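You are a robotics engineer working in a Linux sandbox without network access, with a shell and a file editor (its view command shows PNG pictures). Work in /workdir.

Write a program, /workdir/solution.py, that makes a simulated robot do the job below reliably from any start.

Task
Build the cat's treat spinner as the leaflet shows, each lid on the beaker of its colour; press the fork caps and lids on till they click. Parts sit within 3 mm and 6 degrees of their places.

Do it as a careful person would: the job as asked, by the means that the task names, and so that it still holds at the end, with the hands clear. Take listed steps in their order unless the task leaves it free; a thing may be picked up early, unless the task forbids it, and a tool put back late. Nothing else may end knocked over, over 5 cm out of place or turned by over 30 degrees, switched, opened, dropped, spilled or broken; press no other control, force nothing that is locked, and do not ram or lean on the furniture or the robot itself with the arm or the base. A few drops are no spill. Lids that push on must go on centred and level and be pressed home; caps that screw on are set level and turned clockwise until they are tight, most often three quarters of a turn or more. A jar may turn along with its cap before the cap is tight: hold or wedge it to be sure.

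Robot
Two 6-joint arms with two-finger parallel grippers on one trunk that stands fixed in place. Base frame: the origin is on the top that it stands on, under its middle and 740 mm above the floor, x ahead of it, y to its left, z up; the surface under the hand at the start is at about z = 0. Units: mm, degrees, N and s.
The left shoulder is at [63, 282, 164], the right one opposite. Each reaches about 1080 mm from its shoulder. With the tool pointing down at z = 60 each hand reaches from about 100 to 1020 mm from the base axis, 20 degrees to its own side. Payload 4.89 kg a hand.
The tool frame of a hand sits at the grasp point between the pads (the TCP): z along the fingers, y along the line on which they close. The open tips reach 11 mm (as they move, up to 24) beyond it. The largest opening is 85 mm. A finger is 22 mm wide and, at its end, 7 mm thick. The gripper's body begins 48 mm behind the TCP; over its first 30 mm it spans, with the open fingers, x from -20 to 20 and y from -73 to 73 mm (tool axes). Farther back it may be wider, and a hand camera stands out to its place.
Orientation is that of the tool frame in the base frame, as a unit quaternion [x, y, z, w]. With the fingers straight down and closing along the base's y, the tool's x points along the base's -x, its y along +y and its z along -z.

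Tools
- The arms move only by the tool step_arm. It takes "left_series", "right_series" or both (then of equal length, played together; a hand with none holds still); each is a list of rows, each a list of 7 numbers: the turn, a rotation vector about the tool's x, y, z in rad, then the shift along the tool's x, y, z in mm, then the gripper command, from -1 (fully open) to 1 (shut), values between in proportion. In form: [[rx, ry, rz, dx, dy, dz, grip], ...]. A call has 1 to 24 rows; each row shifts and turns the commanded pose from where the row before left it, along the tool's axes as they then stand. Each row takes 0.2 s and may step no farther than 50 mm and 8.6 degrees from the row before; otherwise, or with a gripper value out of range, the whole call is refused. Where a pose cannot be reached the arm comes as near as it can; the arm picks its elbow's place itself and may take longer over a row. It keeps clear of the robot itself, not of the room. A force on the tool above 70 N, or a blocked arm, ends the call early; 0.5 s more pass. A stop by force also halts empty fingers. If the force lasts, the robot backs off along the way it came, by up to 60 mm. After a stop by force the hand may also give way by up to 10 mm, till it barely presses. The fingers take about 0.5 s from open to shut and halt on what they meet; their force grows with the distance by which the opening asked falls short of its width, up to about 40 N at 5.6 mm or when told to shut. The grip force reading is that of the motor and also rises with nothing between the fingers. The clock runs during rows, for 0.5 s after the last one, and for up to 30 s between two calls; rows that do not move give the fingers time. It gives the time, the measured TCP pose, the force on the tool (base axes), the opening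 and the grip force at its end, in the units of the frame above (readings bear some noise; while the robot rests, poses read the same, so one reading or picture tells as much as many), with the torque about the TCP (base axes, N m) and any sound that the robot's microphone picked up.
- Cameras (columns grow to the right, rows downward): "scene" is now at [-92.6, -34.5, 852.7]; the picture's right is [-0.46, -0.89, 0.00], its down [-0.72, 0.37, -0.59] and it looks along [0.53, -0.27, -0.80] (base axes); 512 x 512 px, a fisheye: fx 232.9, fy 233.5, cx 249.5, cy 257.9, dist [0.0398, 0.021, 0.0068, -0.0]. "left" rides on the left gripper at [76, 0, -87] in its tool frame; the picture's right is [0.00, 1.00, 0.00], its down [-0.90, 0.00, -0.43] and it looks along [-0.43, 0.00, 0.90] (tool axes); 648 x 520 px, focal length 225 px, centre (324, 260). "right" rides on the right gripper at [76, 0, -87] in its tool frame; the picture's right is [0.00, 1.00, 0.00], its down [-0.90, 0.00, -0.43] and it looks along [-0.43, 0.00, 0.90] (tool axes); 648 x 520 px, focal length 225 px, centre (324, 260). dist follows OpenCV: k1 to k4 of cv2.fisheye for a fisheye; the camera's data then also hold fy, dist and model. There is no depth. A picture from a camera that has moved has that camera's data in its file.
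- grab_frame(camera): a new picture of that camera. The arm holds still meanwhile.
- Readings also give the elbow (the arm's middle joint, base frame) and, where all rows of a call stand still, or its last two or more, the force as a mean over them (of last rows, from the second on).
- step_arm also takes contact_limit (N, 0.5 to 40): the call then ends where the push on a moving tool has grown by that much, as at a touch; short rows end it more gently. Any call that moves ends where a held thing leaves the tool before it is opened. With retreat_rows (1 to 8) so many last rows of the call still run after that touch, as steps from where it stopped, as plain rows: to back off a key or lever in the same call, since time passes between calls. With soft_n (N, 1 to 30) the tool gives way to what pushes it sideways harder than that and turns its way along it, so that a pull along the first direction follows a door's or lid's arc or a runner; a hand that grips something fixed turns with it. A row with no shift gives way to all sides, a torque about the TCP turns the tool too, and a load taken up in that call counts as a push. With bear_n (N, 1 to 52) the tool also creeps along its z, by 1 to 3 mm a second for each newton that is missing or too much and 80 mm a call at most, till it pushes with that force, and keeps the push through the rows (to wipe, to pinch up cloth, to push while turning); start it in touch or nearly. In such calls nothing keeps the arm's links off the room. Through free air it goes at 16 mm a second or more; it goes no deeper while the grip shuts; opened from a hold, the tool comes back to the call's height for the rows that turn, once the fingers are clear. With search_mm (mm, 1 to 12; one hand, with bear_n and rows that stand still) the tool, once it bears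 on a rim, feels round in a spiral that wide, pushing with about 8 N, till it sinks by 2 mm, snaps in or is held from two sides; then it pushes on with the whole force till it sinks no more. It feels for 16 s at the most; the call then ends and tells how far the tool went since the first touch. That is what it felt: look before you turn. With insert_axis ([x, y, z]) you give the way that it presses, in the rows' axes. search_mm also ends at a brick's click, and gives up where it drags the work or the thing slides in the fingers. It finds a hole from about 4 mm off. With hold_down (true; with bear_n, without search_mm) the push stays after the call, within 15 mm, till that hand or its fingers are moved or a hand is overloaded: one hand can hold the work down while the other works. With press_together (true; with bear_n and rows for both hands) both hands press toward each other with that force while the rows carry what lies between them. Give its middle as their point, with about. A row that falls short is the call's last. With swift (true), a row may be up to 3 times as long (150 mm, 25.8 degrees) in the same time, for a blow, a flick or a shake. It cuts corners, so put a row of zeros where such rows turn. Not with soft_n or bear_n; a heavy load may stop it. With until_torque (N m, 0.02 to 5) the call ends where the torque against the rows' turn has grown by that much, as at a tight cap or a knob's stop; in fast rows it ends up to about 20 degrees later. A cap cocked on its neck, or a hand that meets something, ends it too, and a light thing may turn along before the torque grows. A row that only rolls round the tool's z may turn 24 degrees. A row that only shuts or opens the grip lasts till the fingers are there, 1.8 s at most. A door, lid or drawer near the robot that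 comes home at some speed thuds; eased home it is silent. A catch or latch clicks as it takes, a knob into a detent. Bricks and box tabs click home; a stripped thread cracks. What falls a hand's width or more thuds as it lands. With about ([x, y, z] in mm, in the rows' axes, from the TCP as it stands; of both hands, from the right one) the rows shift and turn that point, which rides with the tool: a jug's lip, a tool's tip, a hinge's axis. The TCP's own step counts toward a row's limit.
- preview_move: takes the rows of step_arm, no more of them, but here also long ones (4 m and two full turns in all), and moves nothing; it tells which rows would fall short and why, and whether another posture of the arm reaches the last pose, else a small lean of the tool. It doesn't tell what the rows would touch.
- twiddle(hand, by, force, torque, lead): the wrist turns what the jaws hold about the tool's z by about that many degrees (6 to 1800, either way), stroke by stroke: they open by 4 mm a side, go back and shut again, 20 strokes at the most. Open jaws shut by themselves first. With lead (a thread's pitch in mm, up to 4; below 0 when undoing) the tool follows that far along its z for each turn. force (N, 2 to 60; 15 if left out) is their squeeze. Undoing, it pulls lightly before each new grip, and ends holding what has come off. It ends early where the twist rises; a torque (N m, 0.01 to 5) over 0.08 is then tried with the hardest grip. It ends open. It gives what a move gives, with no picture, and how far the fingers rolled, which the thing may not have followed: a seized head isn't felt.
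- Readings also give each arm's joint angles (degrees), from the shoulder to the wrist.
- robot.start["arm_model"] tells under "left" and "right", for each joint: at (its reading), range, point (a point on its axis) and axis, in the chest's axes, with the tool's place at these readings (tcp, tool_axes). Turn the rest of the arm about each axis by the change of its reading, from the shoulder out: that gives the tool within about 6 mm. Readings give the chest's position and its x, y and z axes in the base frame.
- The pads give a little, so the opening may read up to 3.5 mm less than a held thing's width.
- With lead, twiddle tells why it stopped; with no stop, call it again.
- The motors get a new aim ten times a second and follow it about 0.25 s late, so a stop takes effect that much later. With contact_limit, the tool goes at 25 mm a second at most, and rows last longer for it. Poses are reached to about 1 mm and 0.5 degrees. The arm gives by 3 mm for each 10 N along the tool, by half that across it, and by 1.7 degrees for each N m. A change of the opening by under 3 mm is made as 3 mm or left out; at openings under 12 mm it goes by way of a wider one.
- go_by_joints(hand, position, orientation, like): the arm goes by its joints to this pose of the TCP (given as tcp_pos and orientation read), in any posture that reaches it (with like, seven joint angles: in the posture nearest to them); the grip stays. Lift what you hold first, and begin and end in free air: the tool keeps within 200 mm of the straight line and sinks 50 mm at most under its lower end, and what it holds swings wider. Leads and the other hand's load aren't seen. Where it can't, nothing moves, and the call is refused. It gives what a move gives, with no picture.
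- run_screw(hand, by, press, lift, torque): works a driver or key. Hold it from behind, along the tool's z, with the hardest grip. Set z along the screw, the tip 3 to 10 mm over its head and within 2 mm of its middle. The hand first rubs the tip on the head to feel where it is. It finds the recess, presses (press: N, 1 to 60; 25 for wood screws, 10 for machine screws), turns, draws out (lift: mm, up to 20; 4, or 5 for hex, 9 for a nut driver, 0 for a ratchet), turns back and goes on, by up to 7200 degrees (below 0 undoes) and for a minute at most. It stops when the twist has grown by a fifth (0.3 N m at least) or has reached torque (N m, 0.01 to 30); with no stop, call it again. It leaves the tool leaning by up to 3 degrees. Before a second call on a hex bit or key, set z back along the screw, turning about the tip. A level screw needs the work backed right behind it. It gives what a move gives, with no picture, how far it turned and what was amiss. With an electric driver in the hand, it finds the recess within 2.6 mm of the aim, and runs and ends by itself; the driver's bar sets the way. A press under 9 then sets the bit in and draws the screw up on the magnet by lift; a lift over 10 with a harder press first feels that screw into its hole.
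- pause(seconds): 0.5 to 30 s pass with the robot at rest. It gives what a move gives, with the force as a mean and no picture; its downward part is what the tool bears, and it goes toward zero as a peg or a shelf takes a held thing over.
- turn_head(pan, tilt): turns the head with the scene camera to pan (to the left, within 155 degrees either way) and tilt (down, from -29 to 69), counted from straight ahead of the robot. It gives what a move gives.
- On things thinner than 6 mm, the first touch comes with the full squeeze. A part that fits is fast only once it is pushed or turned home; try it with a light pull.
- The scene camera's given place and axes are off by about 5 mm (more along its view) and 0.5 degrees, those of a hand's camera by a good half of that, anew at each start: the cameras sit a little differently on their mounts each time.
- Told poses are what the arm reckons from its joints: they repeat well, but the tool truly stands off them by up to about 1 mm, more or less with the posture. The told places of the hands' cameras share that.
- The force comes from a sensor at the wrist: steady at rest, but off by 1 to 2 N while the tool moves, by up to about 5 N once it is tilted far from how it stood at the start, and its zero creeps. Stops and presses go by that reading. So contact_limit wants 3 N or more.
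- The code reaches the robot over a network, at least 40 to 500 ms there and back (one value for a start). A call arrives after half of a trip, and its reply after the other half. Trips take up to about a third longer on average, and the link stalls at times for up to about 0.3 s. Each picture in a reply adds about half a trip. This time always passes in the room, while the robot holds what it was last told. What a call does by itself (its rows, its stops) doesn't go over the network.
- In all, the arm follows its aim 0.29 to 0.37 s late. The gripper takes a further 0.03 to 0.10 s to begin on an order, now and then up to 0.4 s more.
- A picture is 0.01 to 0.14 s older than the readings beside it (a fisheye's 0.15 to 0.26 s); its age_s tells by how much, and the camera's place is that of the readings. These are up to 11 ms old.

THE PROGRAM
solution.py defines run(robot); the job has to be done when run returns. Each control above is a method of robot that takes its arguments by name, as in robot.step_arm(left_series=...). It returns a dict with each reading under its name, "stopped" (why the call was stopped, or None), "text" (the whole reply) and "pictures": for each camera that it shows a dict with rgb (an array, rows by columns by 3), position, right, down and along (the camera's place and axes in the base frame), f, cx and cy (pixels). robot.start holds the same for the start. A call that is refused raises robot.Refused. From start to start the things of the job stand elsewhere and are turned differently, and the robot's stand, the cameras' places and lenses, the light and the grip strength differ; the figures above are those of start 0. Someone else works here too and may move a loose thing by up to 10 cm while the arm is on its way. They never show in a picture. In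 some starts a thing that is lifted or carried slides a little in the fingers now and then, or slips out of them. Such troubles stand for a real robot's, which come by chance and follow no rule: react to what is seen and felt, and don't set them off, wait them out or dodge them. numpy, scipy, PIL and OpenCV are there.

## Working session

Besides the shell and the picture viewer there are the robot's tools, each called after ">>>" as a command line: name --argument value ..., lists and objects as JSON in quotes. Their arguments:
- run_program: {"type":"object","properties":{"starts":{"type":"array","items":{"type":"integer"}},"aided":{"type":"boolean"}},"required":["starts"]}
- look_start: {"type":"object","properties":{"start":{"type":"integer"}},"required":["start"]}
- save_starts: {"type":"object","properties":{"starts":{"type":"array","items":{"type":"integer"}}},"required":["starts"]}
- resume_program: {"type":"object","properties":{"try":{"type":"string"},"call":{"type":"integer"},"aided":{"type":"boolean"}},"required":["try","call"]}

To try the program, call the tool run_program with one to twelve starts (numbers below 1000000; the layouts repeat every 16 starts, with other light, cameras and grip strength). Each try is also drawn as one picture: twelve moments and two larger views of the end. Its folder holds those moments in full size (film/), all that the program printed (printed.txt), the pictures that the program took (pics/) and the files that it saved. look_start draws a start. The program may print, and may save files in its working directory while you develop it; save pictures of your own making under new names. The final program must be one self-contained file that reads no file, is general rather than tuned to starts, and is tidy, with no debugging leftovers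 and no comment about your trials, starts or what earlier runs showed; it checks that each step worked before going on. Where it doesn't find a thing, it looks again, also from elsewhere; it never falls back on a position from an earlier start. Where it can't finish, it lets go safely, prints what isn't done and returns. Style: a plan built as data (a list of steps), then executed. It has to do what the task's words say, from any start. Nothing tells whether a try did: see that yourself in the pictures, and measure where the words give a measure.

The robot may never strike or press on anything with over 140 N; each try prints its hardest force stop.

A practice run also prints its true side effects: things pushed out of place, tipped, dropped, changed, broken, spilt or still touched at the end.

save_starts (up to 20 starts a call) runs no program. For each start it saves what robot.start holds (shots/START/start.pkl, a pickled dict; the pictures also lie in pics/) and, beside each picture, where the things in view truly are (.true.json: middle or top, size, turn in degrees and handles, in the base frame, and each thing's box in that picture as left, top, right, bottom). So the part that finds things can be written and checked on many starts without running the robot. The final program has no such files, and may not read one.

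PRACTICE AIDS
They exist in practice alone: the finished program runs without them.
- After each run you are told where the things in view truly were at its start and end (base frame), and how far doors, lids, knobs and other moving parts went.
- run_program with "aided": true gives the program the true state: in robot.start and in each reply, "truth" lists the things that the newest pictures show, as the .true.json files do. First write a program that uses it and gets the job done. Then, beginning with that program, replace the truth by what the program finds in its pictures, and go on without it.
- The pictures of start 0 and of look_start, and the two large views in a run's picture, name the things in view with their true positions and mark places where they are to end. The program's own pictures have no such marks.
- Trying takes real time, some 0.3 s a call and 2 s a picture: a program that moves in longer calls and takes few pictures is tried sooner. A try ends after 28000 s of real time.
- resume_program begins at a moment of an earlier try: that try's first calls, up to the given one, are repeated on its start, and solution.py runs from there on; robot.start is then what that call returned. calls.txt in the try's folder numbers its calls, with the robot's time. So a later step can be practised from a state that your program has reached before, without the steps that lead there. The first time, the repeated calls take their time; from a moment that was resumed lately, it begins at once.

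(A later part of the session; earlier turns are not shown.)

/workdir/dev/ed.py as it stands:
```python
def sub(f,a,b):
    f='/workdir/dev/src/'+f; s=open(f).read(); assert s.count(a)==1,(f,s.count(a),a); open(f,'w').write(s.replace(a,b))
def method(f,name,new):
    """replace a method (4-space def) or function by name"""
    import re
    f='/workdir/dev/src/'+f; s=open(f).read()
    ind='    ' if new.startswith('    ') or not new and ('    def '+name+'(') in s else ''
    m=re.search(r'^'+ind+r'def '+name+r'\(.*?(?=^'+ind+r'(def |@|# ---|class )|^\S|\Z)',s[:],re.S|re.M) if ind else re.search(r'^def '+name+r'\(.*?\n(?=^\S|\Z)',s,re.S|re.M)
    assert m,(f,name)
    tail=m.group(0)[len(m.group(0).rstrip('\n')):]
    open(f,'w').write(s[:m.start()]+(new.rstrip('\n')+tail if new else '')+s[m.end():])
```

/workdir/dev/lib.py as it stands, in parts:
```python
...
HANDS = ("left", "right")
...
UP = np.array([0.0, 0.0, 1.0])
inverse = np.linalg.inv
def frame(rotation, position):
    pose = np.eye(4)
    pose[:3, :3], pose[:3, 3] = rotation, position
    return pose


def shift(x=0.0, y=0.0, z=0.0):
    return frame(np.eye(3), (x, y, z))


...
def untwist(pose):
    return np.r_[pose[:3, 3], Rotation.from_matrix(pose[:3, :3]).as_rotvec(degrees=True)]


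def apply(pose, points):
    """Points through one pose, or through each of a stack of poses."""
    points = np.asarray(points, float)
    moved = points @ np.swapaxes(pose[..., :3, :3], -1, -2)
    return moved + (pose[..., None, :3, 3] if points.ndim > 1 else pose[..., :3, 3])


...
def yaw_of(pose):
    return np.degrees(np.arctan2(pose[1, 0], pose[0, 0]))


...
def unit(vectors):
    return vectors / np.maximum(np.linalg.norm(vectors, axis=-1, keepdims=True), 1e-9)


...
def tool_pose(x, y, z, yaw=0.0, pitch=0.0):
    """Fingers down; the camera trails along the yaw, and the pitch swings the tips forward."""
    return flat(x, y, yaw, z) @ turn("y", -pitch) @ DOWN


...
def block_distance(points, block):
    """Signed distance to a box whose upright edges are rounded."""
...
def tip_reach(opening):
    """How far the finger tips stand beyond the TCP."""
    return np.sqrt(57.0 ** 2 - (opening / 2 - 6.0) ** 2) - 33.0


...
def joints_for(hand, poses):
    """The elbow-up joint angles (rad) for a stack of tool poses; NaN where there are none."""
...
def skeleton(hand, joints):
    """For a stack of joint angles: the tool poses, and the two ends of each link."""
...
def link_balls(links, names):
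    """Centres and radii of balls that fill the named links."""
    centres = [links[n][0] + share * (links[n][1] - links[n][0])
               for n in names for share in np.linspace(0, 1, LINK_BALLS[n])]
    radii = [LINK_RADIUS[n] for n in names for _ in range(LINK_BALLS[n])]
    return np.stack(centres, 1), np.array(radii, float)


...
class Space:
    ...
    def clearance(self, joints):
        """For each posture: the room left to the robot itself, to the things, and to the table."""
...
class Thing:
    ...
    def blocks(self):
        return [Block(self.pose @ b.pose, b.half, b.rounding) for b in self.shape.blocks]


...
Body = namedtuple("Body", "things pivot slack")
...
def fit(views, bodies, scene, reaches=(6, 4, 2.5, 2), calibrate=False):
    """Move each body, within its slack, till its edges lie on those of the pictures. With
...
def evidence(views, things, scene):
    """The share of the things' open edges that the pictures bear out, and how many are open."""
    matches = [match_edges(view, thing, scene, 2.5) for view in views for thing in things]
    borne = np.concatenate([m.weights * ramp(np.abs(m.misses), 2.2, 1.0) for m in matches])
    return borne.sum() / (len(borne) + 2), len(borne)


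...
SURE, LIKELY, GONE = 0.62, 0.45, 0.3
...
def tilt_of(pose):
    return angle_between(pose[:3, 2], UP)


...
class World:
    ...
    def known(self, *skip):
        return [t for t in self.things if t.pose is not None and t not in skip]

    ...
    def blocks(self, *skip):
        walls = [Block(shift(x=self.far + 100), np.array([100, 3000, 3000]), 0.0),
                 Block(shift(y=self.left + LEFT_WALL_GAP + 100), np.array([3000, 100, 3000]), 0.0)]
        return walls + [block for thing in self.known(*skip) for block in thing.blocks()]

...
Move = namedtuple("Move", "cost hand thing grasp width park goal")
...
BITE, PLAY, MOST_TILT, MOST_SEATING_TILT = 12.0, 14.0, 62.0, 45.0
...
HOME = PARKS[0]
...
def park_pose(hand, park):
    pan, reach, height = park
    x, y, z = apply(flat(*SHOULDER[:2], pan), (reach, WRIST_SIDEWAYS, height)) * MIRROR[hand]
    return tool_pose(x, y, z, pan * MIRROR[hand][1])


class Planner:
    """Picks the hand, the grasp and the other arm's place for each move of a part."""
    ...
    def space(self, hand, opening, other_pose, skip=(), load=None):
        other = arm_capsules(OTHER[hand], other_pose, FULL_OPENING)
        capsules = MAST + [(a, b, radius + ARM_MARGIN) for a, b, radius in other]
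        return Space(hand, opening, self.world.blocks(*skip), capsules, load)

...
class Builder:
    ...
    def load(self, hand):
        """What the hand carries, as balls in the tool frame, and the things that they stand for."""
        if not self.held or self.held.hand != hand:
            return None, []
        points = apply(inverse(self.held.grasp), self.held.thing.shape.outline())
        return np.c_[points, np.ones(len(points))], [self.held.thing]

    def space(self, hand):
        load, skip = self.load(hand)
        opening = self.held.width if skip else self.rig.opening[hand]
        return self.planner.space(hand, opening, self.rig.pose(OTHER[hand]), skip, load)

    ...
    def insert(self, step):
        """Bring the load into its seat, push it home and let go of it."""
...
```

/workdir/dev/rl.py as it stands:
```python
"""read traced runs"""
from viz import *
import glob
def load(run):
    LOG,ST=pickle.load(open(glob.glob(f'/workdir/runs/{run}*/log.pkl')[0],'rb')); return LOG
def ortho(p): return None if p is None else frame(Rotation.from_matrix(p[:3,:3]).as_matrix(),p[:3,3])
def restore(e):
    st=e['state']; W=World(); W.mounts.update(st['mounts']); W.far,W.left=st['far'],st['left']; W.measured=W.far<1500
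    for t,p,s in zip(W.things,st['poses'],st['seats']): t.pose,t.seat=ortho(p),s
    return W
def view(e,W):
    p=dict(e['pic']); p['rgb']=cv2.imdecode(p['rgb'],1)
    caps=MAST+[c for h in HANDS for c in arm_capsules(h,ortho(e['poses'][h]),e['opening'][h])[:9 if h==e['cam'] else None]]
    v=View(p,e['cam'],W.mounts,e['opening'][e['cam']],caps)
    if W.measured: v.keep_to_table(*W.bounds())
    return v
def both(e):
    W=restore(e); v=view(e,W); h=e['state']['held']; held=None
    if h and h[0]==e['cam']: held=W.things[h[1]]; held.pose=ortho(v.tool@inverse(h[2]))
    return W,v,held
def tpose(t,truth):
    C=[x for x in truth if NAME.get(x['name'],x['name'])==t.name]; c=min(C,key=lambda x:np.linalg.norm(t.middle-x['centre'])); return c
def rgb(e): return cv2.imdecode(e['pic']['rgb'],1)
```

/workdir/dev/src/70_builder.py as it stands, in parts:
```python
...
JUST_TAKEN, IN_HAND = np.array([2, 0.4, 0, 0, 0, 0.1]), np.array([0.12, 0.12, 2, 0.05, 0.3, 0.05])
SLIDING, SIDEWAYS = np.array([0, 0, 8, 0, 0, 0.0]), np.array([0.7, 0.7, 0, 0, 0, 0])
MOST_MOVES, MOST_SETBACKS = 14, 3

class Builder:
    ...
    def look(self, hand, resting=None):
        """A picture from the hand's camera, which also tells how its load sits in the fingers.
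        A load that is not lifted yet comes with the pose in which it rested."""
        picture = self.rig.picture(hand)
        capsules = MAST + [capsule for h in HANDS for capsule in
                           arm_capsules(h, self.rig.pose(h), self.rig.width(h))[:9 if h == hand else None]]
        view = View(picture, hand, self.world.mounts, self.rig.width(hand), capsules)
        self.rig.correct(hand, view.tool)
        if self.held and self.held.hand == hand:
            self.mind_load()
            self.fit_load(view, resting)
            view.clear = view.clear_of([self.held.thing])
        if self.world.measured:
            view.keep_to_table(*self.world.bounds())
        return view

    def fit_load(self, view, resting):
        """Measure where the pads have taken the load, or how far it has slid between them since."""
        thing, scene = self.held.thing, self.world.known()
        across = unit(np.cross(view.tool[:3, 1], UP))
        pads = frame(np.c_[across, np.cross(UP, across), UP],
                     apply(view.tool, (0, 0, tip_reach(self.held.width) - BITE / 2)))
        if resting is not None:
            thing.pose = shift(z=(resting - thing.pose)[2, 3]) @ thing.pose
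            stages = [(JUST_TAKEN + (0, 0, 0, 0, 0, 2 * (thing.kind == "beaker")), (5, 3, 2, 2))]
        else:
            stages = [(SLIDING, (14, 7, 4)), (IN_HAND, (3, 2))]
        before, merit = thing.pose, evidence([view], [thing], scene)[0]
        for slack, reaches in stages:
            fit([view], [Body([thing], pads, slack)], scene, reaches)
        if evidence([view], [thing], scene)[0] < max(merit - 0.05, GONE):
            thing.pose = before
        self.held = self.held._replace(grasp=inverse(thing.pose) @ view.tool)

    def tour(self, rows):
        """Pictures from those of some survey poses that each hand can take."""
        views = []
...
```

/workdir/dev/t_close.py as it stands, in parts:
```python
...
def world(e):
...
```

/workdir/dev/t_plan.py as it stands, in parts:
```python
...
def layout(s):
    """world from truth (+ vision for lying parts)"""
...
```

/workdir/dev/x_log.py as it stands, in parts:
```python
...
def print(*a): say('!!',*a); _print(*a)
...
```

```bash
cd /workdir && nproc && ls runs | tail -12 && sed -i "s|glob.glob(f'/workdir/runs/{run}\*/log.pkl')\[0\]|f'/workdir/runs/{run}/log.pkl'|" dev/rl.py && cat dev/viz.py dev/sheet.py dev/t_route.py /tmp/t.py; cut -c1-260 runs/020_start1/trace.txt | head -30
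```

```text
2
013_start0
014_start0
015_start0
016_start0
017_start0
017_start2
018_start2
019_start2
020_start0
020_start1
020_start15
020_start3
import sys; sys.path.insert(0,'dev')
import pickle,time
from lib import *
from sheet import sheet
from cls import mkview,show
np.set_printoptions(suppress=True,precision=2,linewidth=200)
def overlay(v,things,scene,k=2,box=None,reach=2.5):
    im=cv2.resize(np.clip((v.rgb/255.)**.8*255,0,255).astype(np.uint8),None,fx=k,fy=k,interpolation=cv2.INTER_CUBIC)
    for t in things:
        m=match_edges(v,t,scene,reach)
        for p,mi,w in zip(v.project(m.points),m.misses,m.weights):
            c=(0,255,0) if w>.4 and abs(mi)<.7 else (0,200,255) if w>.4 and abs(mi)<1.5 else (255,0,255)
            q=(p+.5)*k-.5; cv2.circle(im,(int(q[0]*8),int(q[1]*8)),8,c,-1,cv2.LINE_AA,3)
    return im if box is None else im[box[1]*k:box[3]*k,box[0]*k:box[2]*k]
def around(v,t,scene,r=60,size=400):
    u=v.project(t.middle[None])[0]; x=int(np.clip(u[0]-r,0,648-2*r)); y=int(np.clip(u[1]-r,0,520-2*r))
    return cv2.resize(overlay(v,[t],scene,4,(x,y,x+2*r,y+2*r)),(size,size),interpolation=cv2.INTER_AREA)
NAME={'spinner base':'base','treat trough':'trough','fork cap':'cap'}
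def from_truth(truth):
    things=make_things()
    for t in truth:
        n=NAME.get(t['name'],t['name'])
        if t['tilt']>3: continue
        c=[x for x in things if x.name==n and x.pose is None]
        if c: c[0].pose=flat(*t['centre'][:2],t['yaw'],t['foot_top_z'][0])
    return [t for t in things if t.pose is not None]
import sys,pickle,cv2,numpy as np
def sheet(ims,cols,out,scale=1):
    h=max(i.shape[0] for i in ims); w=max(i.shape[1] for i in ims)
    rows=(len(ims)+cols-1)//cols; S=np.zeros((rows*h,cols*w,3),np.uint8)
    for k,i in enumerate(ims): S[k//cols*h:k//cols*h+i.shape[0],k%cols*w:k%cols*w+i.shape[1]]=i
    if scale!=1: S=cv2.resize(S,None,fx=scale,fy=scale,interpolation=cv2.INTER_AREA if scale<1 else cv2.INTER_CUBIC)
    cv2.imwrite(out,S[:,:,::-1])
if __name__=='__main__':
    log,truth=pickle.load(open(sys.argv[1]+'/log.pkl','rb'))
    sheet([e['pic']['rgb'][:400] for e in log if e['name']=='survey'],2,'view/s.png')
from rl import *
def case(run,idx,hand,goal,other=None):
    L=load(run); e=L[idx]; W=restore(e); P=Planner(W)
    for t in W.things:
        if e['state']['held'] and t is W.things[e['state']['held'][1]]: pass
    o=ortho(e['poses'][OTHER[hand]]) if other is None else park_pose(OTHER[hand],other)
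    S=P.space(hand,e['opening'][hand],o); first=ortho(e['poses'][hand])
    if goal is None: goal=park_pose(hand,HOME)
    up,down=S.way_up(first),S.way_up(goal)
    J=joints_for(hand,[first,up[-1],down[-1],goal]); print(run,len(up),len(down)); print(np.degrees(J).round()); print(np.array(S.clearance(J)).round(1))
    t0=time.time(); r=S.route(up[-1],down[-1]); print('route',r and len(r),'%.1fs'%(time.time()-t0))
    return S,r
if __name__=='__main__':
    case('020_start15',85,'right',None)
    L=load('020_start0'); i=max(k for k,e in enumerate(L) if e['name']=='after' and e['state']['seats'][5] is None and e['state']['seats'][4] is None or e['state']['held'] and e['state']['held'][1]==4)
    for park in PARKS[1:]:
      for yaw in (0,90):
        case('020_start0',i,'left',tool_pose(218,-389,153,yaw),park)
import sys; sys.path.insert(0,'/workdir/dev')
from rl import *
L=load('020_start1'); e=L[-1]; W=restore(e); V=[view(x,W) for x in L[22:]]
print([x['cam'] for x in L[22:]],{h:untwist(m) for h,m in W.mounts.items()})
W.search(V,np.array([147.3,186.7,15]),220)
for t in W.things:
    if t.kind in('upright','trough'): print(t.name,None if t.pose is None else (t.middle,tilt_of(t.pose),t.pose[:3,2],t.pose[:3,0],evidence(V,[t],W.known())))
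tr=W.things[2]; print([t.middle for t in W.leaning_on(tr)])
pickle.dump(([t.pose for t in W.things],W.far,W.left),open('/tmp/w1.pkl','wb'))
U=[t for t in W.things if t.kind=='upright' and t.pose is not None and tilt_of(t.pose)>5]
sheet([around(v,U[0],W.known(),100,400)*0+cv2.resize(overlay(v,U,W.known(),2)[:840],(518,336))[:336,:400].mean()*0 if 0 else cv2.resize(overlay(v,U,W.known(),2)[:840],(648,420)) for v in V],2,'view/s.png')
P=Planner(W)
for u in U: t0=time.time(); m=P.relay(u); print(u.middle,m and (m.hand,m.cost,m.goal[:3,3]),time.time()-t0)
survey 22 t=162 778.0 646.0 {'left': [3.9, 2.0, 0.2, 0.2, -0.3, 0.0], 'right': [1.7, -1.7, -10.2, -0.1, 0.2, 0.0]} lost ['upright', 'upright']
   []
STEP trough call 52 pic 22 t=162
 examine [147.3, 186.7, 15.0] pic 22 call 52
!! trough: no grasp fits the trough
!! trough: no grasp fits the trough
!! trough: no grasp fits the trough
!! trough: no grasp fits the trough
!! trough: no grasp fits the trough
!! trough: no grasp fits the trough
!! trough: no grasp fits the trough
!! trough: no grasp fits the trough
!! trough: no grasp fits the trough
!! trough: no grasp fits the trough
!! trough: no grasp fits the trough
!! trough: no grasp fits the trough
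!! trough: no grasp fits the trough
!! trough: no grasp fits the trough
!! Stopped: the trough could not be built in. Not built in: trough, upright, upright, upright, upright, red beaker, yellow beaker, blue beaker, cap, cap, cap, cap, red lid, yellow lid, blue lid.
END t=191 calls 61 pics 26 simtime 160.1
```

```bash
cd /workdir && cat dev/t_plan.py dev/t_world.py dev/build.py; ls shots/1 shots/1/pics; python3 -c "
import json
for x in json.load(open('shots/1/pics/'+[f for f in __import__('os').listdir('shots/1/pics') if 'scene.true' in f][0])): print(x)
" | cut -c1-250
```

```text
from viz import *
import json,glob,os
def layout(s):
    """world from truth (+ vision for lying parts)"""
    f=f'dev/world{s}.pkl'
    if os.path.exists(f): D=pickle.load(open(f,'rb'))
    else:
        log,truth=pickle.load(open(f'runs/009_start{s}/log.pkl','rb'))
        W=World(); V=[mkview(e,W.mounts) for e in log if e['cam']!='scene']; V=V[:7]+V[-8:-1]
        W.measure_table(V); W.search(V); W.calibrate(V)
        for t in from_truth(truth):
            if t.kind=='lid': [x for x in W.things if x.name==t.name][0].pose=t.pose
        D=(W.far,W.left,[t.pose for t in W.things]); pickle.dump(D,open(f,'wb'))
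    W=World(); W.far,W.left=D[:2]
    for t,p in zip(W.things,D[2]): t.pose=p
    return W
def desc(m):
    tool=m.thing.pose@m.grasp
    return '%s c%.1f t%d/%d p%d'%(m.hand[0],m.cost,angle_between(tool[:3,2],-UP),angle_between(m.grasp[:3,2],-UP),PARKS.index(m.park))
if __name__=='__main__':
  for s in map(int,sys.argv[1:]):
    W=layout(s); P=Planner(W); out=[]; t0=time.time()
    for st in PLAN:
        C=[t for t in W.known() if t.name==st.part and t.seat is None]; txt=''
        for k in range(3):
            best=None
            for t in C:
                best=P.direct(t,st.seat,best.cost if best else np.inf) or best
            if best: break
            r=next((r for r in (P.relay(t,st.seat) for t in C) if r),None)
            if not r: break
            txt+='RELAY(%s %s->%s) '%(desc(r),r.thing.middle[:2].round(),r.goal[:2,3].round()); r.thing.pose=r.goal
        if best:
            txt+=desc(best); P.busy=best.hand; put=P.put(best,P.seats(best.thing,best.grasp,st.seat)); txt+='/%d'%PARKS.index(put.park); P.parked[OTHER[best.hand]]=put.park; t=best.thing
        else: txt+='NONE %s'%C[0].middle.round(); t=C[0]
        t.seat=st.seat; t.pose=W.base.pose@st.seat
        out.append(st.part[0]+st.part.split()[-1][:2]+':'+txt)
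    print(s,'%.0fs'%(time.time()-t0),' | '.join(out),flush=True)
from viz import *
def err(t,truth):
    if t.pose is None: return 'LOST'
    C=[x for x in truth if NAME.get(x['name'],x['name'])==t.name]
    if not C: return '(?)'
    m=t.middle; c=min(C,key=lambda x:np.linalg.norm(m-x['centre']))
    per=360 if t.kind in('base','leaflet') else 180
    return '%.1f/%d'%(np.linalg.norm(m-c['centre']),0 if t.kind=='lid' else round((yaw_of(t.pose)-c['yaw']+per/2)%per-per/2))+('' if tilt_of(t.pose)<1 and c['tilt']<1 else '/T%d:%d'%(tilt_of(t.pose),c['tilt']))
if __name__=='__main__':
  for s in map(int,sys.argv[1:]):
    log,truth=pickle.load(open(f'runs/009_start{s}/log.pkl','rb'))
    W=World(); V=[mkview(e,W.mounts) for e in log if e['cam']!='scene']; V=V[:7]+V[-8:-1]
    t0=time.time(); W.measure_table(V); W.search(V); W.calibrate(V)
    print(s,W.far,W.left,'%.0fs'%(time.time()-t0),' '.join('%s:%s(%.2f)'%(t.name[0]+t.kind[:2],err(t,truth),evidence(V,[t],W.known())[0] if t.pose is not None else 0) for t in W.things),flush=True)
import sys,glob
parts=[open(f).read().rstrip('\n') for f in sorted(glob.glob('/workdir/dev/src/*.py'))]
open('/workdir/dev/lib.py','w').write('\n\n\n'.join(parts)+'\n')
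parts+=[open(f).read().rstrip('\n') for f in sys.argv[1:]]
open('/workdir/solution.py','w').write('\n\n\n'.join(parts)+'\n')
shots/1:
pics
start.pkl

shots/1/pics:
000_left.json
000_left.png
000_left.true.json
000_right.json
000_right.png
000_right.true.json
000_scene.json
000_scene.png
000_scene.true.json
time_s
things
```

```bash
cd /workdir && python3 /tmp/t.py; python3 -c "
import json
for x in json.load(open('shots/1/pics/000_scene.true.json'))['things']: print(x)
" | cut -c1-250; head -c 1500 runs/020_start1/printed.txt | head -3; ls runs/020_start1
```

```text
['right', 'right', 'right', 'right'] {'left': array([ 3.92,  2.02,  0.21,  0.15, -0.25,  0.01]), 'right': array([  1.75,  -1.66, -10.2 ,  -0.08,   0.19,   0.04])}
trough (array([280.72, 288.43,  11.  ]), np.float64(8.537736462515939e-07), array([0., 0., 1.]), array([ 0.,  1., -0.]), (np.float64(0.8046193346009988), 550))
upright (array([462.73,  -6.6 ,  56.5 ]), np.float64(0.0), array([-0.,  0.,  1.]), array([ 0.82,  0.58, -0.  ]), (np.float64(0.7780742578016565), 86))
upright (array([412.19, 195.16,  56.5 ]), np.float64(0.0), array([-0., -0.,  1.]), array([1.  , 0.08, 0.  ]), (np.float64(0.8607831137919063), 292))
upright (array([145.97, 185.74,  15.  ]), np.float64(89.99999246420396), array([ 0.48, -0.88,  0.  ]), array([0.88, 0.48, 0.  ]), (np.float64(0.7208748390507236), 273))
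upright (array([190.3 , 204.14,  28.77]), np.float64(78.95544267372595), array([0.74, 0.65, 0.19]), array([-0.66,  0.75,  0.03]), (np.float64(0.49146873572961636), 251))
[]
[145.97 185.74  15.  ] ('left', np.float64(6.852182384288485), array([498., 266.,   0.])) 0.6709644794464111
[190.3  204.14  28.77] ('left', np.float64(4.483376668997886), array([498., 266.,   0.])) 0.704085111618042
{'name': 'spinner base', 'centre': [302.0, -45.0, 14.0], 'size': [320.0, 170.0, 27.0], 'yaw': -92.0, 'tilt': 0, 'foot_top_z': [0.0, 27.0], 'box': [176, 219, 264, 283]}
{'name': 'treat trough', 'centre': [280.0, 287.0, 11.0], 'size': [200.0, 50.0, 22.0], 'yaw': -90.0, 'tilt': 0, 'foot_top_z': [0.0, 22.0], 'box': [119, 268, 167, 299]}
{'name': 'upright', 'centre': [412.0, 195.0, 57.0], 'size': [18.0, 30.0, 113.0], 'yaw': -175.0, 'tilt': 0, 'foot_top_z': [0.0, 113.0], 'box': [144, 231, 162, 251]}
{'name': 'upright', 'centre': [147.0, 185.0, 15.0], 'size': [18.0, 30.0, 113.0], 'yaw': -151.0, 'tilt': 90, 'foot_top_z': [0.0, 30.0], 'box': [160, 293, 187, 320]}
{'name': 'upright', 'centre': [212.0, 233.0, 21.0], 'size': [18.0, 30.0, 113.0], 'yaw': 180.0, 'tilt': 80, 'foot_top_z': [0.0, 42.0], 'box': [143, 283, 172, 306]}
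{'name': 'upright', 'centre': [463.0, -7.0, 57.0], 'size': [18.0, 30.0, 113.0], 'yaw': 34.0, 'tilt': 0, 'foot_top_z': [0.0, 113.0], 'box': [189, 204, 204, 226]}
{'name': 'red beaker', 'centre': [429.0, -278.0, 40.0], 'size': [83.0, 50.0, 80.0], 'yaw': -3.0, 'tilt': 0, 'foot_top_z': [0.0, 80.0], 'box': [255, 194, 267, 213]}
{'name': 'yellow beaker', 'centre': [455.0, -150.0, 40.0], 'size': [83.0, 50.0, 80.0], 'yaw': -69.0, 'tilt': 0, 'foot_top_z': [0.0, 80.0], 'box': [222, 198, 239, 218]}
{'name': 'blue beaker', 'centre': [324.0, -391.0, 40.0], 'size': [83.0, 50.0, 80.0], 'yaw': 166.0, 'tilt': 0, 'foot_top_z': [0.0, 80.0], 'box': [289, 204, 304, 226]}
{'name': 'fork cap', 'centre': [125.0, 27.0, 9.0], 'size': [24.0, 37.0, 17.0], 'yaw': -94.0, 'tilt': 0, 'foot_top_z': [0.0, 17.0], 'box': [211, 291, 220, 305]}
{'name': 'fork cap', 'centre': [406.0, 392.0, 9.0], 'size': [24.0, 37.0, 17.0], 'yaw': -69.0, 'tilt': 0, 'foot_top_z': [0.0, 17.0], 'box': [112, 259, 120, 269]}
{'name': 'fork cap', 'centre': [376.0, 274.0, 9.0], 'size': [24.0, 37.0, 17.0], 'yaw': -119.0, 'tilt': 0, 'foot_top_z': [0.0, 17.0], 'box': [137, 256, 146, 266]}
{'name': 'fork cap', 'centre': [503.0, 58.0, 9.0], 'size': [24.0, 37.0, 17.0], 'yaw': 8.0, 'tilt': 0, 'foot_top_z': [0.0, 17.0], 'box': [177, 214, 188, 224]}
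{'name': 'red lid', 'centre': [334.0, -305.0, 8.0], 'size': [57.0, 57.0, 16.0], 'yaw': 163.0, 'tilt': 0, 'foot_top_z': [0.0, 16.0], 'box': [269, 217, 282, 230]}
{'name': 'yellow lid', 'centre': [87.0, -184.0, 8.0], 'size': [57.0, 57.0, 16.0], 'yaw': -18.0, 'tilt': 0, 'foot_top_z': [0.0, 16.0], 'box': [264, 280, 280, 295]}
{'name': 'blue lid', 'centre': [453.0, -374.0, 8.0], 'size': [57.0, 57.0, 16.0], 'yaw': -133.0, 'tilt': 0, 'foot_top_z': [0.0, 16.0], 'box': [272, 193, 285, 204]}
trough: no grasp fits the trough
trough: no grasp fits the trough
trough: no grasp fits the trough
calls.txt
film
film.png
log.pkl
pics
printed.txt
solution.py
trace.txt
```

View /workdir/view/s.png

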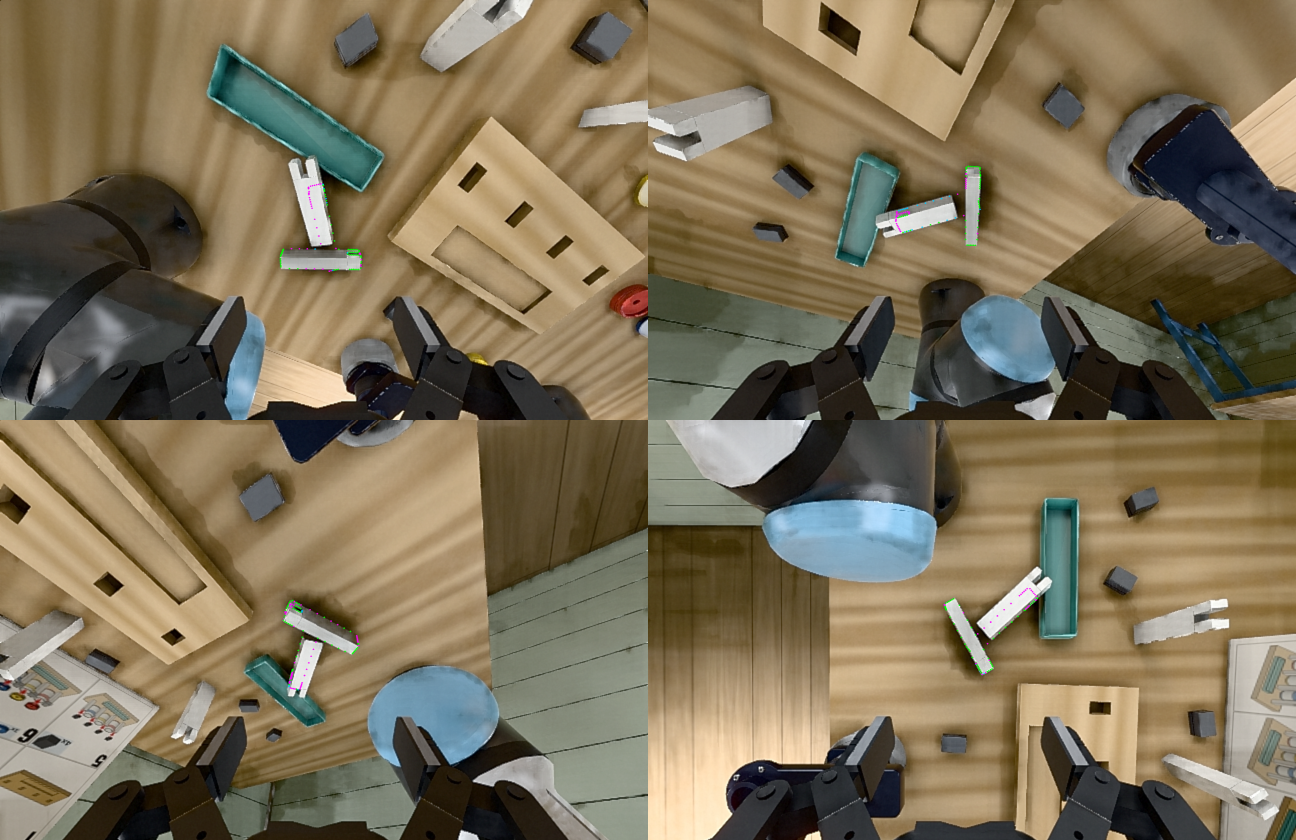

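```bash
cd /workdir && grep -E "^(STEP| take|!!|END|survey)" runs/020_start15/trace.txt | cut -c1-200 | uniq -c | head -50; python3 -c "
import json
for x in json.load(open('shots/15/pics/000_scene.true.json'))['things']: print(x['name'],x['centre'][:2],x['yaw'],end='; ')
"
```

```text
      1 survey 14 t=118 630.0 486.0 {'left': [2.0, 0.4, -6.2, 0.3, 0.3, 0.1], 'right': [2.2, -0.2, 0.8, -0.1, 0.3, 0.1]} lost []
      1 STEP trough call 34 pic 14 t=118
      1  take trough [373.7, 310.7, 11.0] right cost 0.7 tilt 0/0 park (-25, 360, 400) 
      1 STEP upright call 58 pic 20 t=163
      1  take upright [311.0, -171.8, 56.5] right cost 0.3 tilt 0/0 park (-25, 360, 400) 
      1 STEP upright call 82 pic 26 t=200
      1  take upright [429.7, 95.1, 56.5] right cost 0.3 tilt 0/0 park (-25, 360, 400) 
      1 !! upright: things are not as they were round the upright
      1  take upright [344.8, 177.5, 56.5] right cost 0.4 tilt 0/0 park (-25, 360, 400) 
      1 STEP upright call 116 pic 37 t=259
      1  take upright [429.0, 93.8, 56.5] right cost 0.7 tilt 0/0 park (-25, 360, 400) 
      1 STEP upright call 140 pic 43 t=303
      1  take upright [162.4, 207.6, 56.5] right cost 2.1 tilt 15/14 park (25, 360, 400) 
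      1 STEP red beaker call 166 pic 49 t=345
      1  take red beaker [336.2, -459.7, 40.0] right cost 0.2 tilt 0/0 park (25, 360, 400) 
      1 !! red beaker: things are not as they were round the red beaker
      1  take red beaker [336.2, -458.9, 40.0] right cost 0.7 tilt 0/0 park (25, 360, 400) 
      1 STEP yellow beaker call 198 pic 60 t=429
      1  take yellow beaker [176.6, -330.8, 40.0] right cost 4.8 tilt 44/45 park (25, 360, 400) relay [290.0, 76.0, 0.0]
      1  take yellow beaker [289.9, 76.2, 40.0] right cost 0.9 tilt 0/0 park (0, 360, 400) 
      2 !! yellow beaker: the yellow beaker stuck 19 mm above its seat
      1 !! yellow beaker: the yellow beaker stuck 12 mm above its seat
      1  take yellow beaker [283.1, 66.8, 40.0] right cost 0.2 tilt 0/0 park (0, 360, 400) 
      1 STEP blue beaker call 308 pic 86 t=664
      1  take blue beaker [158.2, -665.8, 40.0] right cost 0.4 tilt 0/0 park (0, 360, 400) 
      1 !! blue beaker: the right arm has no way to [ 158. -666.  209.]
      1  take blue beaker [158.2, -665.8, 40.0] right cost 0.8 tilt 0/0 park (0, 360, 400) 
      1 !! blue beaker: the right arm has no way to [ 158. -666.  209.]
      1  take blue beaker [158.2, -665.8, 40.0] right cost 1.2 tilt 14/14 park (0, 360, 400) 
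      1 !! blue beaker: the right arm has no way to [ 169. -700.  204.]
      1  take blue beaker [158.2, -665.8, 40.0] right cost 2.2 tilt 14/15 park (0, 360, 400) 
      1 !! blue beaker: the right arm has no way to [ 169. -700.  204.]
      1  take blue beaker [158.2, -665.8, 40.0] right cost 2.5 tilt 29/29 park (0, 360, 400) 
      1 !! blue beaker: the right arm has no way to [ 180. -732.  190.]
      1  take blue beaker [158.2, -665.8, 40.0] right cost 4.0 tilt 44/45 park (0, 360, 400) 
      1 !! blue beaker: the right arm has no way to [ 189. -759.  168.]
      1  take blue beaker [158.2, -665.8, 40.0] right cost 4.2 tilt 29/30 park (0, 360, 400) 
      1 !! blue beaker: the right arm has no way to [ 180. -732.  190.]
      1  take blue beaker [158.2, -665.8, 40.0] right cost 4.4 tilt 0/0 park (0, 360, 400) 
      1 !! blue beaker: the right arm has no way to [ 158. -666.  209.]
      1  take blue beaker [158.2, -665.8, 40.0] right cost 4.8 tilt 0/0 park (0, 360, 400) 
      1 !! blue beaker: the right arm has no way to [ 158. -666.  209.]
      1  take blue beaker [158.2, -665.8, 40.0] right cost 5.2 tilt 14/14 park (0, 360, 400) 
      1 !! blue beaker: the right arm has no way to [ 169. -700.  204.]
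      1  take blue beaker [158.2, -665.8, 40.0] right cost 6.2 tilt 14/15 park (0, 360, 400) 
      1 !! blue beaker: the right arm has no way to [ 169. -700.  204.]
      1  take blue beaker [158.2, -665.8, 40.0] right cost 6.5 tilt 44/45 park (0, 360, 400) 
      1 !! blue beaker: the right arm has no way to [ 189. -759.  168.]
      1  take blue beaker [158.2, -665.8, 40.0] right cost 6.5 tilt 29/29 park (0, 360, 400) 
      1 !! blue beaker: the right arm has no way to [ 180. -732.  190.]
spinner base [65.0, -155.0] 178.0; treat trough [372.0, 310.0] -149.0; upright [311.0, -171.0] 63.0; upright [429.0, 95.0] 177.0; upright [344.0, 177.0] 158.0; upright [162.0, 207.0] 75.0; red beaker [337.0, -457.0] -9.0; yellow beaker [167.0, -318.0] -19.0; blue beaker [160.0, -663.0] 110.0; fork cap [36.0, 173.0] -6.0; fork cap [127.0, 15.0] -111.0; fork cap [309.0, -111.0] -79.0; fork cap [344.0, -55.0] 21.0; red lid [-64.0, -359.0] 30.0; yellow lid [269.0, -553.0] 41.0; blue lid [12.0, -668.0] 114.0; 
```

```bash
cd /workdir && grep -h "^survey" runs/*/trace.txt | cut -c1-200; cat > /tmp/t2.py <<'E'
import sys; sys.path.insert(0,'/workdir/dev')
from t_plan import *
for s in (0,1,2,3,4,5,6,7,8,9,13,15):
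    W=layout(s); b=W.base.pose; print(s,b[:2,3].round(),round(yaw_of(b)),end=' ')
    for hand in HANDS:
        pans=np.radians(np.arange(-150,151,2.)); J=np.c_[pans,0*pans,0*pans+1.5,0*pans+1.5,0*pans+1.5,0*pans]
        c,r=link_balls(skeleton(hand,J)[1],['housing'])
        g=np.min([(block_distance(c,bb)-r).min(1) for bb in W.blocks()],0)
        bad=np.degrees(pans[g<6]); print(hand,'min %.1f'%g.min(),(bad.min(),bad.max()) if len(bad) else '',end=' ')
    print()
S=Planner(W).space('left',85,park_pose('right',HOME)); J=joints_for('left',[tool_pose(300,100,300)]*40)
for n in (1,10,40):
    t0=time.time()
    for k in range(10): S.clearance(J[:n])
    print(n,(time.time()-t0)/10)
E
python3 /tmp/t2.py
```

```text
survey 14 t=86 782.0 642.0 {'left': [3.8, -0.5, -2.0, 0.1, -0.0, 0.1], 'right': [1.7, 1.2, -4.1, -0.1, 0.3, -0.0]} lost []
survey 14 t=97 782.0 642.0 {'left': [3.7, -0.3, -2.2, 0.1, -0.0, 0.1], 'right': [1.5, 1.3, -4.3, -0.1, 0.3, -0.0]} lost []
survey 14 t=75 782.0 646.0 {'left': [-0.7, -1.4, 1.5, 0.3, 0.0, -0.3], 'right': [-0.6, 1.2, -0.1, -0.1, -0.1, 0.3]} lost []
survey 14 t=118 778.0 642.0 {'left': [3.8, -0.2, -2.3, 0.1, -0.0, 0.1], 'right': [1.6, 1.2, -4.3, -0.1, 0.3, -0.0]} lost []
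survey 22 t=162 778.0 646.0 {'left': [3.9, 2.0, 0.2, 0.2, -0.3, 0.0], 'right': [1.7, -1.7, -10.2, -0.1, 0.2, 0.0]} lost ['upright', 'upright']
survey 14 t=118 630.0 486.0 {'left': [2.0, 0.4, -6.2, 0.3, 0.3, 0.1], 'right': [2.2, -0.2, 0.8, -0.1, 0.3, 0.1]} lost []
survey 14 t=128 790.0 654.0 {'left': [-1.3, -5.3, 2.8, 0.1, 0.0, -0.3], 'right': [2.9, -0.7, 4.2, -0.0, -0.4, -0.2]} lost []
0 [291. -66.] -89 left min 45.2  right min 83.7  
1 [302. -44.] -92 left min 78.2  right min 58.3  
2 [334. -48.] -94 left min 10.3  right min 24.0  
3 [311. -45.] -178 left min -9.0 (np.float64(-74.0), np.float64(-38.0)) right min 30.2  
4 [333.  33.] 91 left min 82.5  right min 24.0  
5 [301.  42.] -89 left min -6.9 (np.float64(-58.00000000000001), np.float64(-22.0)) right min 84.4  
6 [254. -45.] -90 left min -9.0 (np.float64(-78.0), np.float64(-40.0)) right min 88.0  
7 [ 230. -122.] 84 left min 15.8  right min 77.1  
8 [ 299. -181.] -27 left min 78.7  right min 76.2  
9 [ 275. -136.] 170 left min 82.3  right min 88.0  
13 [240.  32.] 146 left min -8.6 (np.float64(-48.00000000000001), np.float64(-14.0)) right min 24.0  
15 [  64. -156.] 177 left min 20.9  right min 24.0  
1 0.00239715576171875
10 0.005295181274414062
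40 0.014279913902282716
```

```bash
cd /workdir && cat dev/t_slide.py; grep -E "^(STEP| take|   load|   ref|!!)" runs/020_start15/trace.txt | awk '/STEP yellow beaker/,/STEP blue beaker/' | cut -c1-170
```

```text
from rl import *
for run in sys.argv[1:]:
    L=load(run); last=None
    for i,e in enumerate(L):
        h=e['state']['held']
        if not h or h[0]!=e['cam'] or not e['truth'] or i>108: last=None; continue
        W,v,t=both(e)
        if last is None: g0=h[2]
        last=1
        p=v.tool@inverse(g0); t.pose=ortho(p)
        try: c=tpose(t,e['truth'])
        except ValueError: continue
        d=np.array(c['centre'])-t.middle; y=v.tool[:3,1]; x=unit(np.cross(y,UP))*-1
        print(run,i,t.name,h[0][0],'tilt %d'%angle_between(v.tool[:3,2],-UP),'dx %.1f dy %.1f dz %.1f'%(d@x,d@y,d[2]),'tilt',c['tilt'])
STEP yellow beaker call 198 pic 60 t=429
 take yellow beaker [176.6, -330.8, 40.0] right cost 4.8 tilt 44/45 park (25, 360, 400) relay [290.0, 76.0, 0.0]
   ref  62 [0.4, 0.6, -0.4, -0.0, -0.0, -1.4] ev 0.81/77 ([-0.5, -1.8, -0.0], -0.2, 0.1, 0)
   load 63 [-0.0, 0.0, 1.3, 0.0, -0.0, 0.0] ev 0.87/77 ([-0.5, -0.9, 0.8], -0.8, 0.1, 0)
 take yellow beaker [289.9, 76.2, 40.0] right cost 0.9 tilt 0/0 park (0, 360, 400) 
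   ref  67 [-0.5, 0.3, -0.3, -0.0, 0.0, 0.0] ev 0.71/104 ([0.2, -1.5, -0.0], 0.0, 0.1, 0)
   load 68 [-0.0, 0.0, 1.0, -0.0, 0.0, 0.0] ev 0.48/101 ([0.1, -1.4, 0.7], 8.2, 0.1, 0)
   load 69 [-0.0, 0.0, -0.0, -0.0, 0.0, 0.0] ev 0.50/91 ([0.5, -0.9, 0.9], 8.2, 0.2, 0)
!! yellow beaker: the yellow beaker stuck 19 mm above its seat
   load 70 [-0.1, 0.0, 0.0, -0.0, 0.1, 0.0] ev 0.48/101 ([-0.6, -1.3, 0.7], 9.4, 0.4, 0)
   load 71 [-0.1, 0.0, -0.1, -0.0, 0.1, 0.0] ev 0.49/89 ([0.1, -1.3, 0.7], 9.4, 0.5, 0)
!! yellow beaker: the yellow beaker stuck 19 mm above its seat
   load 72 [-0.1, 0.0, 0.1, 0.0, 0.1, 0.0] ev 0.47/99 ([-0.0, -0.8, 1.2], 9.4, 0.2, 0)
   load 73 [-0.2, 0.0, -0.1, 0.0, 0.2, 0.0] ev 0.50/88 ([-0.1, -0.9, 1.5], 9.4, 0.2, 0)
!! yellow beaker: the yellow beaker stuck 12 mm above its seat
   load 74 [0.0, -0.0, 0.0, -0.0, -0.0, -0.0] ev 0.20/97 ([3.1, 1.8, 0.2], 13.2, 0.3, 10)
 take yellow beaker [283.1, 66.8, 40.0] right cost 0.2 tilt 0/0 park (0, 360, 400) 
   ref  82 [-0.9, -0.2, 0.1, -0.0, 0.0, -0.2] ev 0.77/100 ([1.0, -0.4, -0.0], 0.2, 0.2, 0)
   load 83 [0.1, -0.0, 0.4, -0.0, -0.1, 0.0] ev 0.62/100 ([0.7, -0.7, 1.1], 0.5, 0.3, 0)
   load 84 [0.1, -0.1, -0.1, 0.0, -0.1, 0.0] ev 0.63/91 ([-0.1, -1.2, 0.5], 0.5, 0.4, 0)
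STEP blue beaker call 308 pic 86 t=664
```

```bash
cd /workdir && cat > /tmp/e.py <<'E'
import sys; sys.path.insert(0,'/workdir/dev')
from ed import *
method('70_builder.py','fit_load','''    def fit_load(self, view, resting):
        """Measure where the pads have taken the load, or how it has slipped between them since."""
        thing, scene = self.held.thing, self.world.known()
        across = unit(np.cross(view.tool[:3, 1], UP))
        pads = frame(np.c_[across, np.cross(UP, across), UP],
                     apply(view.tool, (0, 0, tip_reach(self.held.width) - BITE / 2)))
        slips = SLIPS + [ROLLING] * (thing.kind == "beaker")
        if resting is not None:
            thing.pose = shift(z=(resting - thing.pose)[2, 3]) @ thing.pose
            slips = [Slip(JUST_TAKEN + (0, 0, 0, 0, 0, 2 * (thing.kind == "beaker")), (5, 3, 2, 2), -0.05)]
        merit = evidence([view], [thing], scene)[0]
        for slip in slips:
            before = thing.pose
            fit([view], [Body([thing], thing.pose if slip is ROLLING else pads, slip.slack)], scene, slip.reaches)
            if resting is None:
                fit([view], [Body([thing], pads, IN_HAND)], scene, (3, 2))
            after = evidence([view], [thing], scene)[0]
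            thing.pose, merit = (thing.pose, after) if after > max(merit + slip.gain, GONE) else (before, merit)
        self.held = self.held._replace(grasp=inverse(thing.pose) @ view.tool)
''')
sub('70_builder.py','''SLIDING, SIDEWAYS = np.array([0, 0, 8, 0, 0, 0.0]), np.array([0.7, 0.7, 0, 0, 0, 0])
''','''SIDEWAYS = np.array([0.7, 0.7, 0, 0, 0, 0])
# How a load may slip between the pads, and how much better that must fit a picture to be believed.
Slip = namedtuple("Slip", "slack reaches gain")
SLIPS = [Slip(np.array([0, 0, 8, 0, 0, 0.0]), (14, 7, 4), -0.05),
         Slip(np.array([8, 0, 3, 0, 0, 0.0]), (14, 7, 4), 0.1),
         Slip(np.array([0, 0, 3, 0, 10, 0.0]), (14, 7, 4), 0.1)]
ROLLING = Slip(np.array([0, 0, 0, 0, 0, 12.0]), (18, 10, 5, 3), 0.04)
''')
E
python3 /tmp/e.py && python3 dev/build.py && cat > dev/t_load.py <<'E'
from rl import *
class B(Builder):
    def __init__(s): pass
for run in sys.argv[1:]:
    L=load(run); g=None; out=[]
    for i,e in enumerate(L):
        h=e['state']['held']
        if not h or h[0]!=e['cam']: g=None; continue
        W,v,t=both(e); b=B(); b.world=W
        if g is None: g='ref'; continue
        if isinstance(g,str): g=h[2]
        b.held=Move(0,h[0],t,g,h[3],None,None); t.pose=ortho(v.tool@inverse(g)); m0=evidence([v],[t],W.known())[0]
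        b.fit_load(v,None); d=untwist(g@inverse(b.held.grasp)); g=b.held.grasp
        try: c=tpose(t,e['truth']); er=np.r_[t.middle-c['centre'],0 if t.kind=='lid' else (yaw_of(t.pose)-c['yaw']+90)%180-90,tilt_of(t.pose)-c['tilt']]
        except (ValueError,TypeError): er=np.zeros(5)
        if np.abs(d[[0,1,3,4,5]]).max()>.6 or abs(d[2])>2 or np.abs(er[[2,3,4]]).max()>2: print(run,i,t.name,'d',d.round(1),'ev %.2f>%.2f'%(m0,evidence([v],[t],W.known())[0]),'err',er.round(1))
E
python3 dev/t_load.py 020_start15 020_start0 020_start3
```

```text
020_start15 40 upright d [ 0.6  0.  -2.6 -0.  -0.3  0. ] ev 0.57>0.83 err [ 1.9 -1.1 -2.2 -0.7  0.2]
020_start15 41 upright d [ 0.5  0.  -0.4 -0.  -0.3  0. ] ev 0.76>0.78 err [ 0.9 -1.1 -2.8 -0.7  0.4]
020_start15 46 upright d [ -0.3  -0.  -16.7   0.    0.2  -0. ] ev 0.38>0.80 err [ 1.4 -1.2 -1.9 -0.4 -0.5]
020_start15 68 yellow beaker d [-0.1  0.   1.  -0.   0.1 -8.7] ev 0.40>0.65 err [ 0.1 -1.5  0.7 -0.5  0.2]
020_start15 74 yellow beaker d [ 9.4  1.4  0.7  1.6 -8.3 -4.2] ev 0.24>0.75 err [ 1.3 -1.3  0.5  0.1 -1.3]
020_start0 23 upright d [ -0.7   0.  -14.4   0.    0.4   0. ] ev 0.29>0.83 err [ 0.1 -0.8 -1.8  0.4 -0.4]
020_start0 53 yellow beaker d [-0.3  0.   0.3  0.   0.3  4.2] ev 0.55>0.69 err [-0.6 -0.1  0.9 -0.5  0.5]
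020_start0 59 blue beaker d [ 0.5 -0.1  0.1  0.  -0.5 -5.4] ev 0.58>0.77 err [-0.4 -0.1 -0.4  0.8  0.3]
020_start0 65 cap d [ 2.9 -0.  -3.4 -0.  -0.   0. ] ev 0.69>0.92 err [-0.6  2.1 -3.8  0.1  0.1]
020_start0 66 cap d [ 0.  -0.  -0.1  0.  -0.  -0. ] ev 0.62>0.62 err [-0.7  1.2 -4.   0.1  0.1]
020_start0 71 cap d [-2.6  0.  -2.8 -0.   0.  -0. ] ev 0.55>0.89 err [-1.3  0.7 -2.3  0.3  0.4]
020_start0 72 cap d [-0.  -0.  -0.2 -0.   0.  -0. ] ev 0.92>0.92 err [-1.2  1.7 -3.2  0.2  0.2]
020_start0 77 cap d [-2.7 -0.  -2.8  0.   0.   0. ] ev 0.41>0.86 err [-1.2  1.1 -2.8 -0.   0.4]
020_start0 78 cap d [ 0.   0.  -0.3 -0.  -0.  -0. ] ev 0.85>0.85 err [-0.7  1.1 -3.1  0.   0.2]
020_start0 108 yellow lid d [-1.8 -1.1  3.8 -5.   8.7 -0. ] ev 0.68>0.83 err [-0.2 -0.2  4.8  0.  10.2]
020_start3 114 yellow lid d [ 0.   0.  -3.7 -0.   0.   0. ] ev 0.39>0.68 err [ 1.9 -0.3 -4.1  0.   0.3]
020_start3 115 yellow lid d [-0.  -0.   0.2 -0.   0.   0. ] ev 0.53>0.54 err [ 2.5  0.2 -3.6  0.   0.3]
```

```bash
cd /workdir && cat > /tmp/e.py <<'E'
import sys; sys.path.insert(0,'/workdir/dev')
from ed import *
sub('70_builder.py','''SLIPS = [Slip(np.array([0, 0, 8, 0, 0, 0.0]), (14, 7, 4), -0.05),
         Slip(np.array([8, 0, 3, 0, 0, 0.0]), (14, 7, 4), 0.1),
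         Slip(np.array([0, 0, 3, 0, 10, 0.0]), (14, 7, 4), 0.1)]
ROLLING = Slip(np.array([0, 0, 0, 0, 0, 12.0]), (18, 10, 5, 3), 0.04)
''','''SINKING = Slip(np.array([0, 0, 8, 0, 0, 0.0]), (14, 7, 4), -0.05)
ROLLING = Slip(np.array([0, 0, 0, 0, 0, 12.0]), (18, 10, 5, 3), 0.04)
SLIDING = Slip(np.array([8, 0, 0, 0, 0, 0.0]), (14, 7, 4), 0.25)
TIPPING = Slip(np.array([3, 0, 3, 0, 10, 0.0]), (14, 7, 4), 0.3)
''')
sub('70_builder.py','''SLIPS + [ROLLING] * (thing.kind == "beaker")''','''[SINKING] + [ROLLING] * (thing.kind == "beaker") + [SLIDING, TIPPING]''')
E
python3 /tmp/e.py && python3 dev/build.py && python3 dev/t_load.py 020_start15 020_start0 020_start3 017_start2
```

```text
020_start15 40 upright d [ 0.6  0.  -2.6 -0.  -0.3  0. ] ev 0.57>0.83 err [ 1.9 -1.1 -2.2 -0.7  0.2]
020_start15 41 upright d [ 0.5  0.  -0.4 -0.  -0.3  0. ] ev 0.76>0.78 err [ 0.9 -1.1 -2.8 -0.7  0.4]
020_start15 46 upright d [ -0.3  -0.  -16.7   0.    0.2  -0. ] ev 0.38>0.80 err [ 1.4 -1.2 -1.9 -0.4 -0.5]
020_start15 68 yellow beaker d [-0.1  0.   1.  -0.   0.1 -8.7] ev 0.40>0.65 err [ 0.1 -1.5  0.7 -0.5  0.2]
020_start15 74 yellow beaker d [ 9.3  1.4  0.5  1.7 -8.4 -5.6] ev 0.24>0.70 err [ 1.4 -1.1  0.2 -1.2 -1.2]
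020_start0 23 upright d [ -0.7   0.  -14.4   0.    0.4   0. ] ev 0.29>0.83 err [ 0.1 -0.8 -1.8  0.4 -0.4]
020_start0 53 yellow beaker d [-0.3  0.   0.3  0.   0.3  4.2] ev 0.55>0.69 err [-0.6 -0.1  0.9 -0.5  0.5]
020_start0 59 blue beaker d [ 0.5 -0.1  0.1  0.  -0.5 -5.4] ev 0.58>0.77 err [-0.4 -0.1 -0.4  0.8  0.3]
020_start0 71 cap d [ 0. -0.  2. -0.  0. -0.] ev 0.55>0.67 err [-1.2 -1.9  2.5  0.3  0.4]
020_start0 77 cap d [ 0.   0.   2.2  0.  -0.   0. ] ev 0.41>0.67 err [-1.2 -1.7  2.2 -0.   0.4]
020_start0 78 cap d [-0.   0.  -2.1 -0.   0.  -0. ] ev 0.38>0.78 err [-0.6 -1.6  0.2  0.   0.2]
020_start3 114 yellow lid d [ 0.   0.  -3.7 -0.   0.   0. ] ev 0.39>0.68 err [ 1.9 -0.3 -4.1  0.   0.3]
020_start3 115 yellow lid d [-0.  -0.   0.2 -0.   0.   0. ] ev 0.53>0.54 err [ 2.5  0.2 -3.6  0.   0.3]
017_start2 17 trough d [-2.3 -0.  -0.6 -0.  -0.1 -0. ] ev 0.63>0.93 err [-0.1 -1.3  0.   0.4  0.4]
017_start2 22 upright d [-0.6 -0.   0.   0.   0.4  0. ] ev 0.77>0.79 err [ 0.3 -0.4 -0.4 -0.5 -0.4]
017_start2 100 yellow lid d [ 0.   0.  -3.3  0.   0.  -0. ] ev 0.48>0.57 err [-1.2  0.5 -3.5  0.  -0.9]
```

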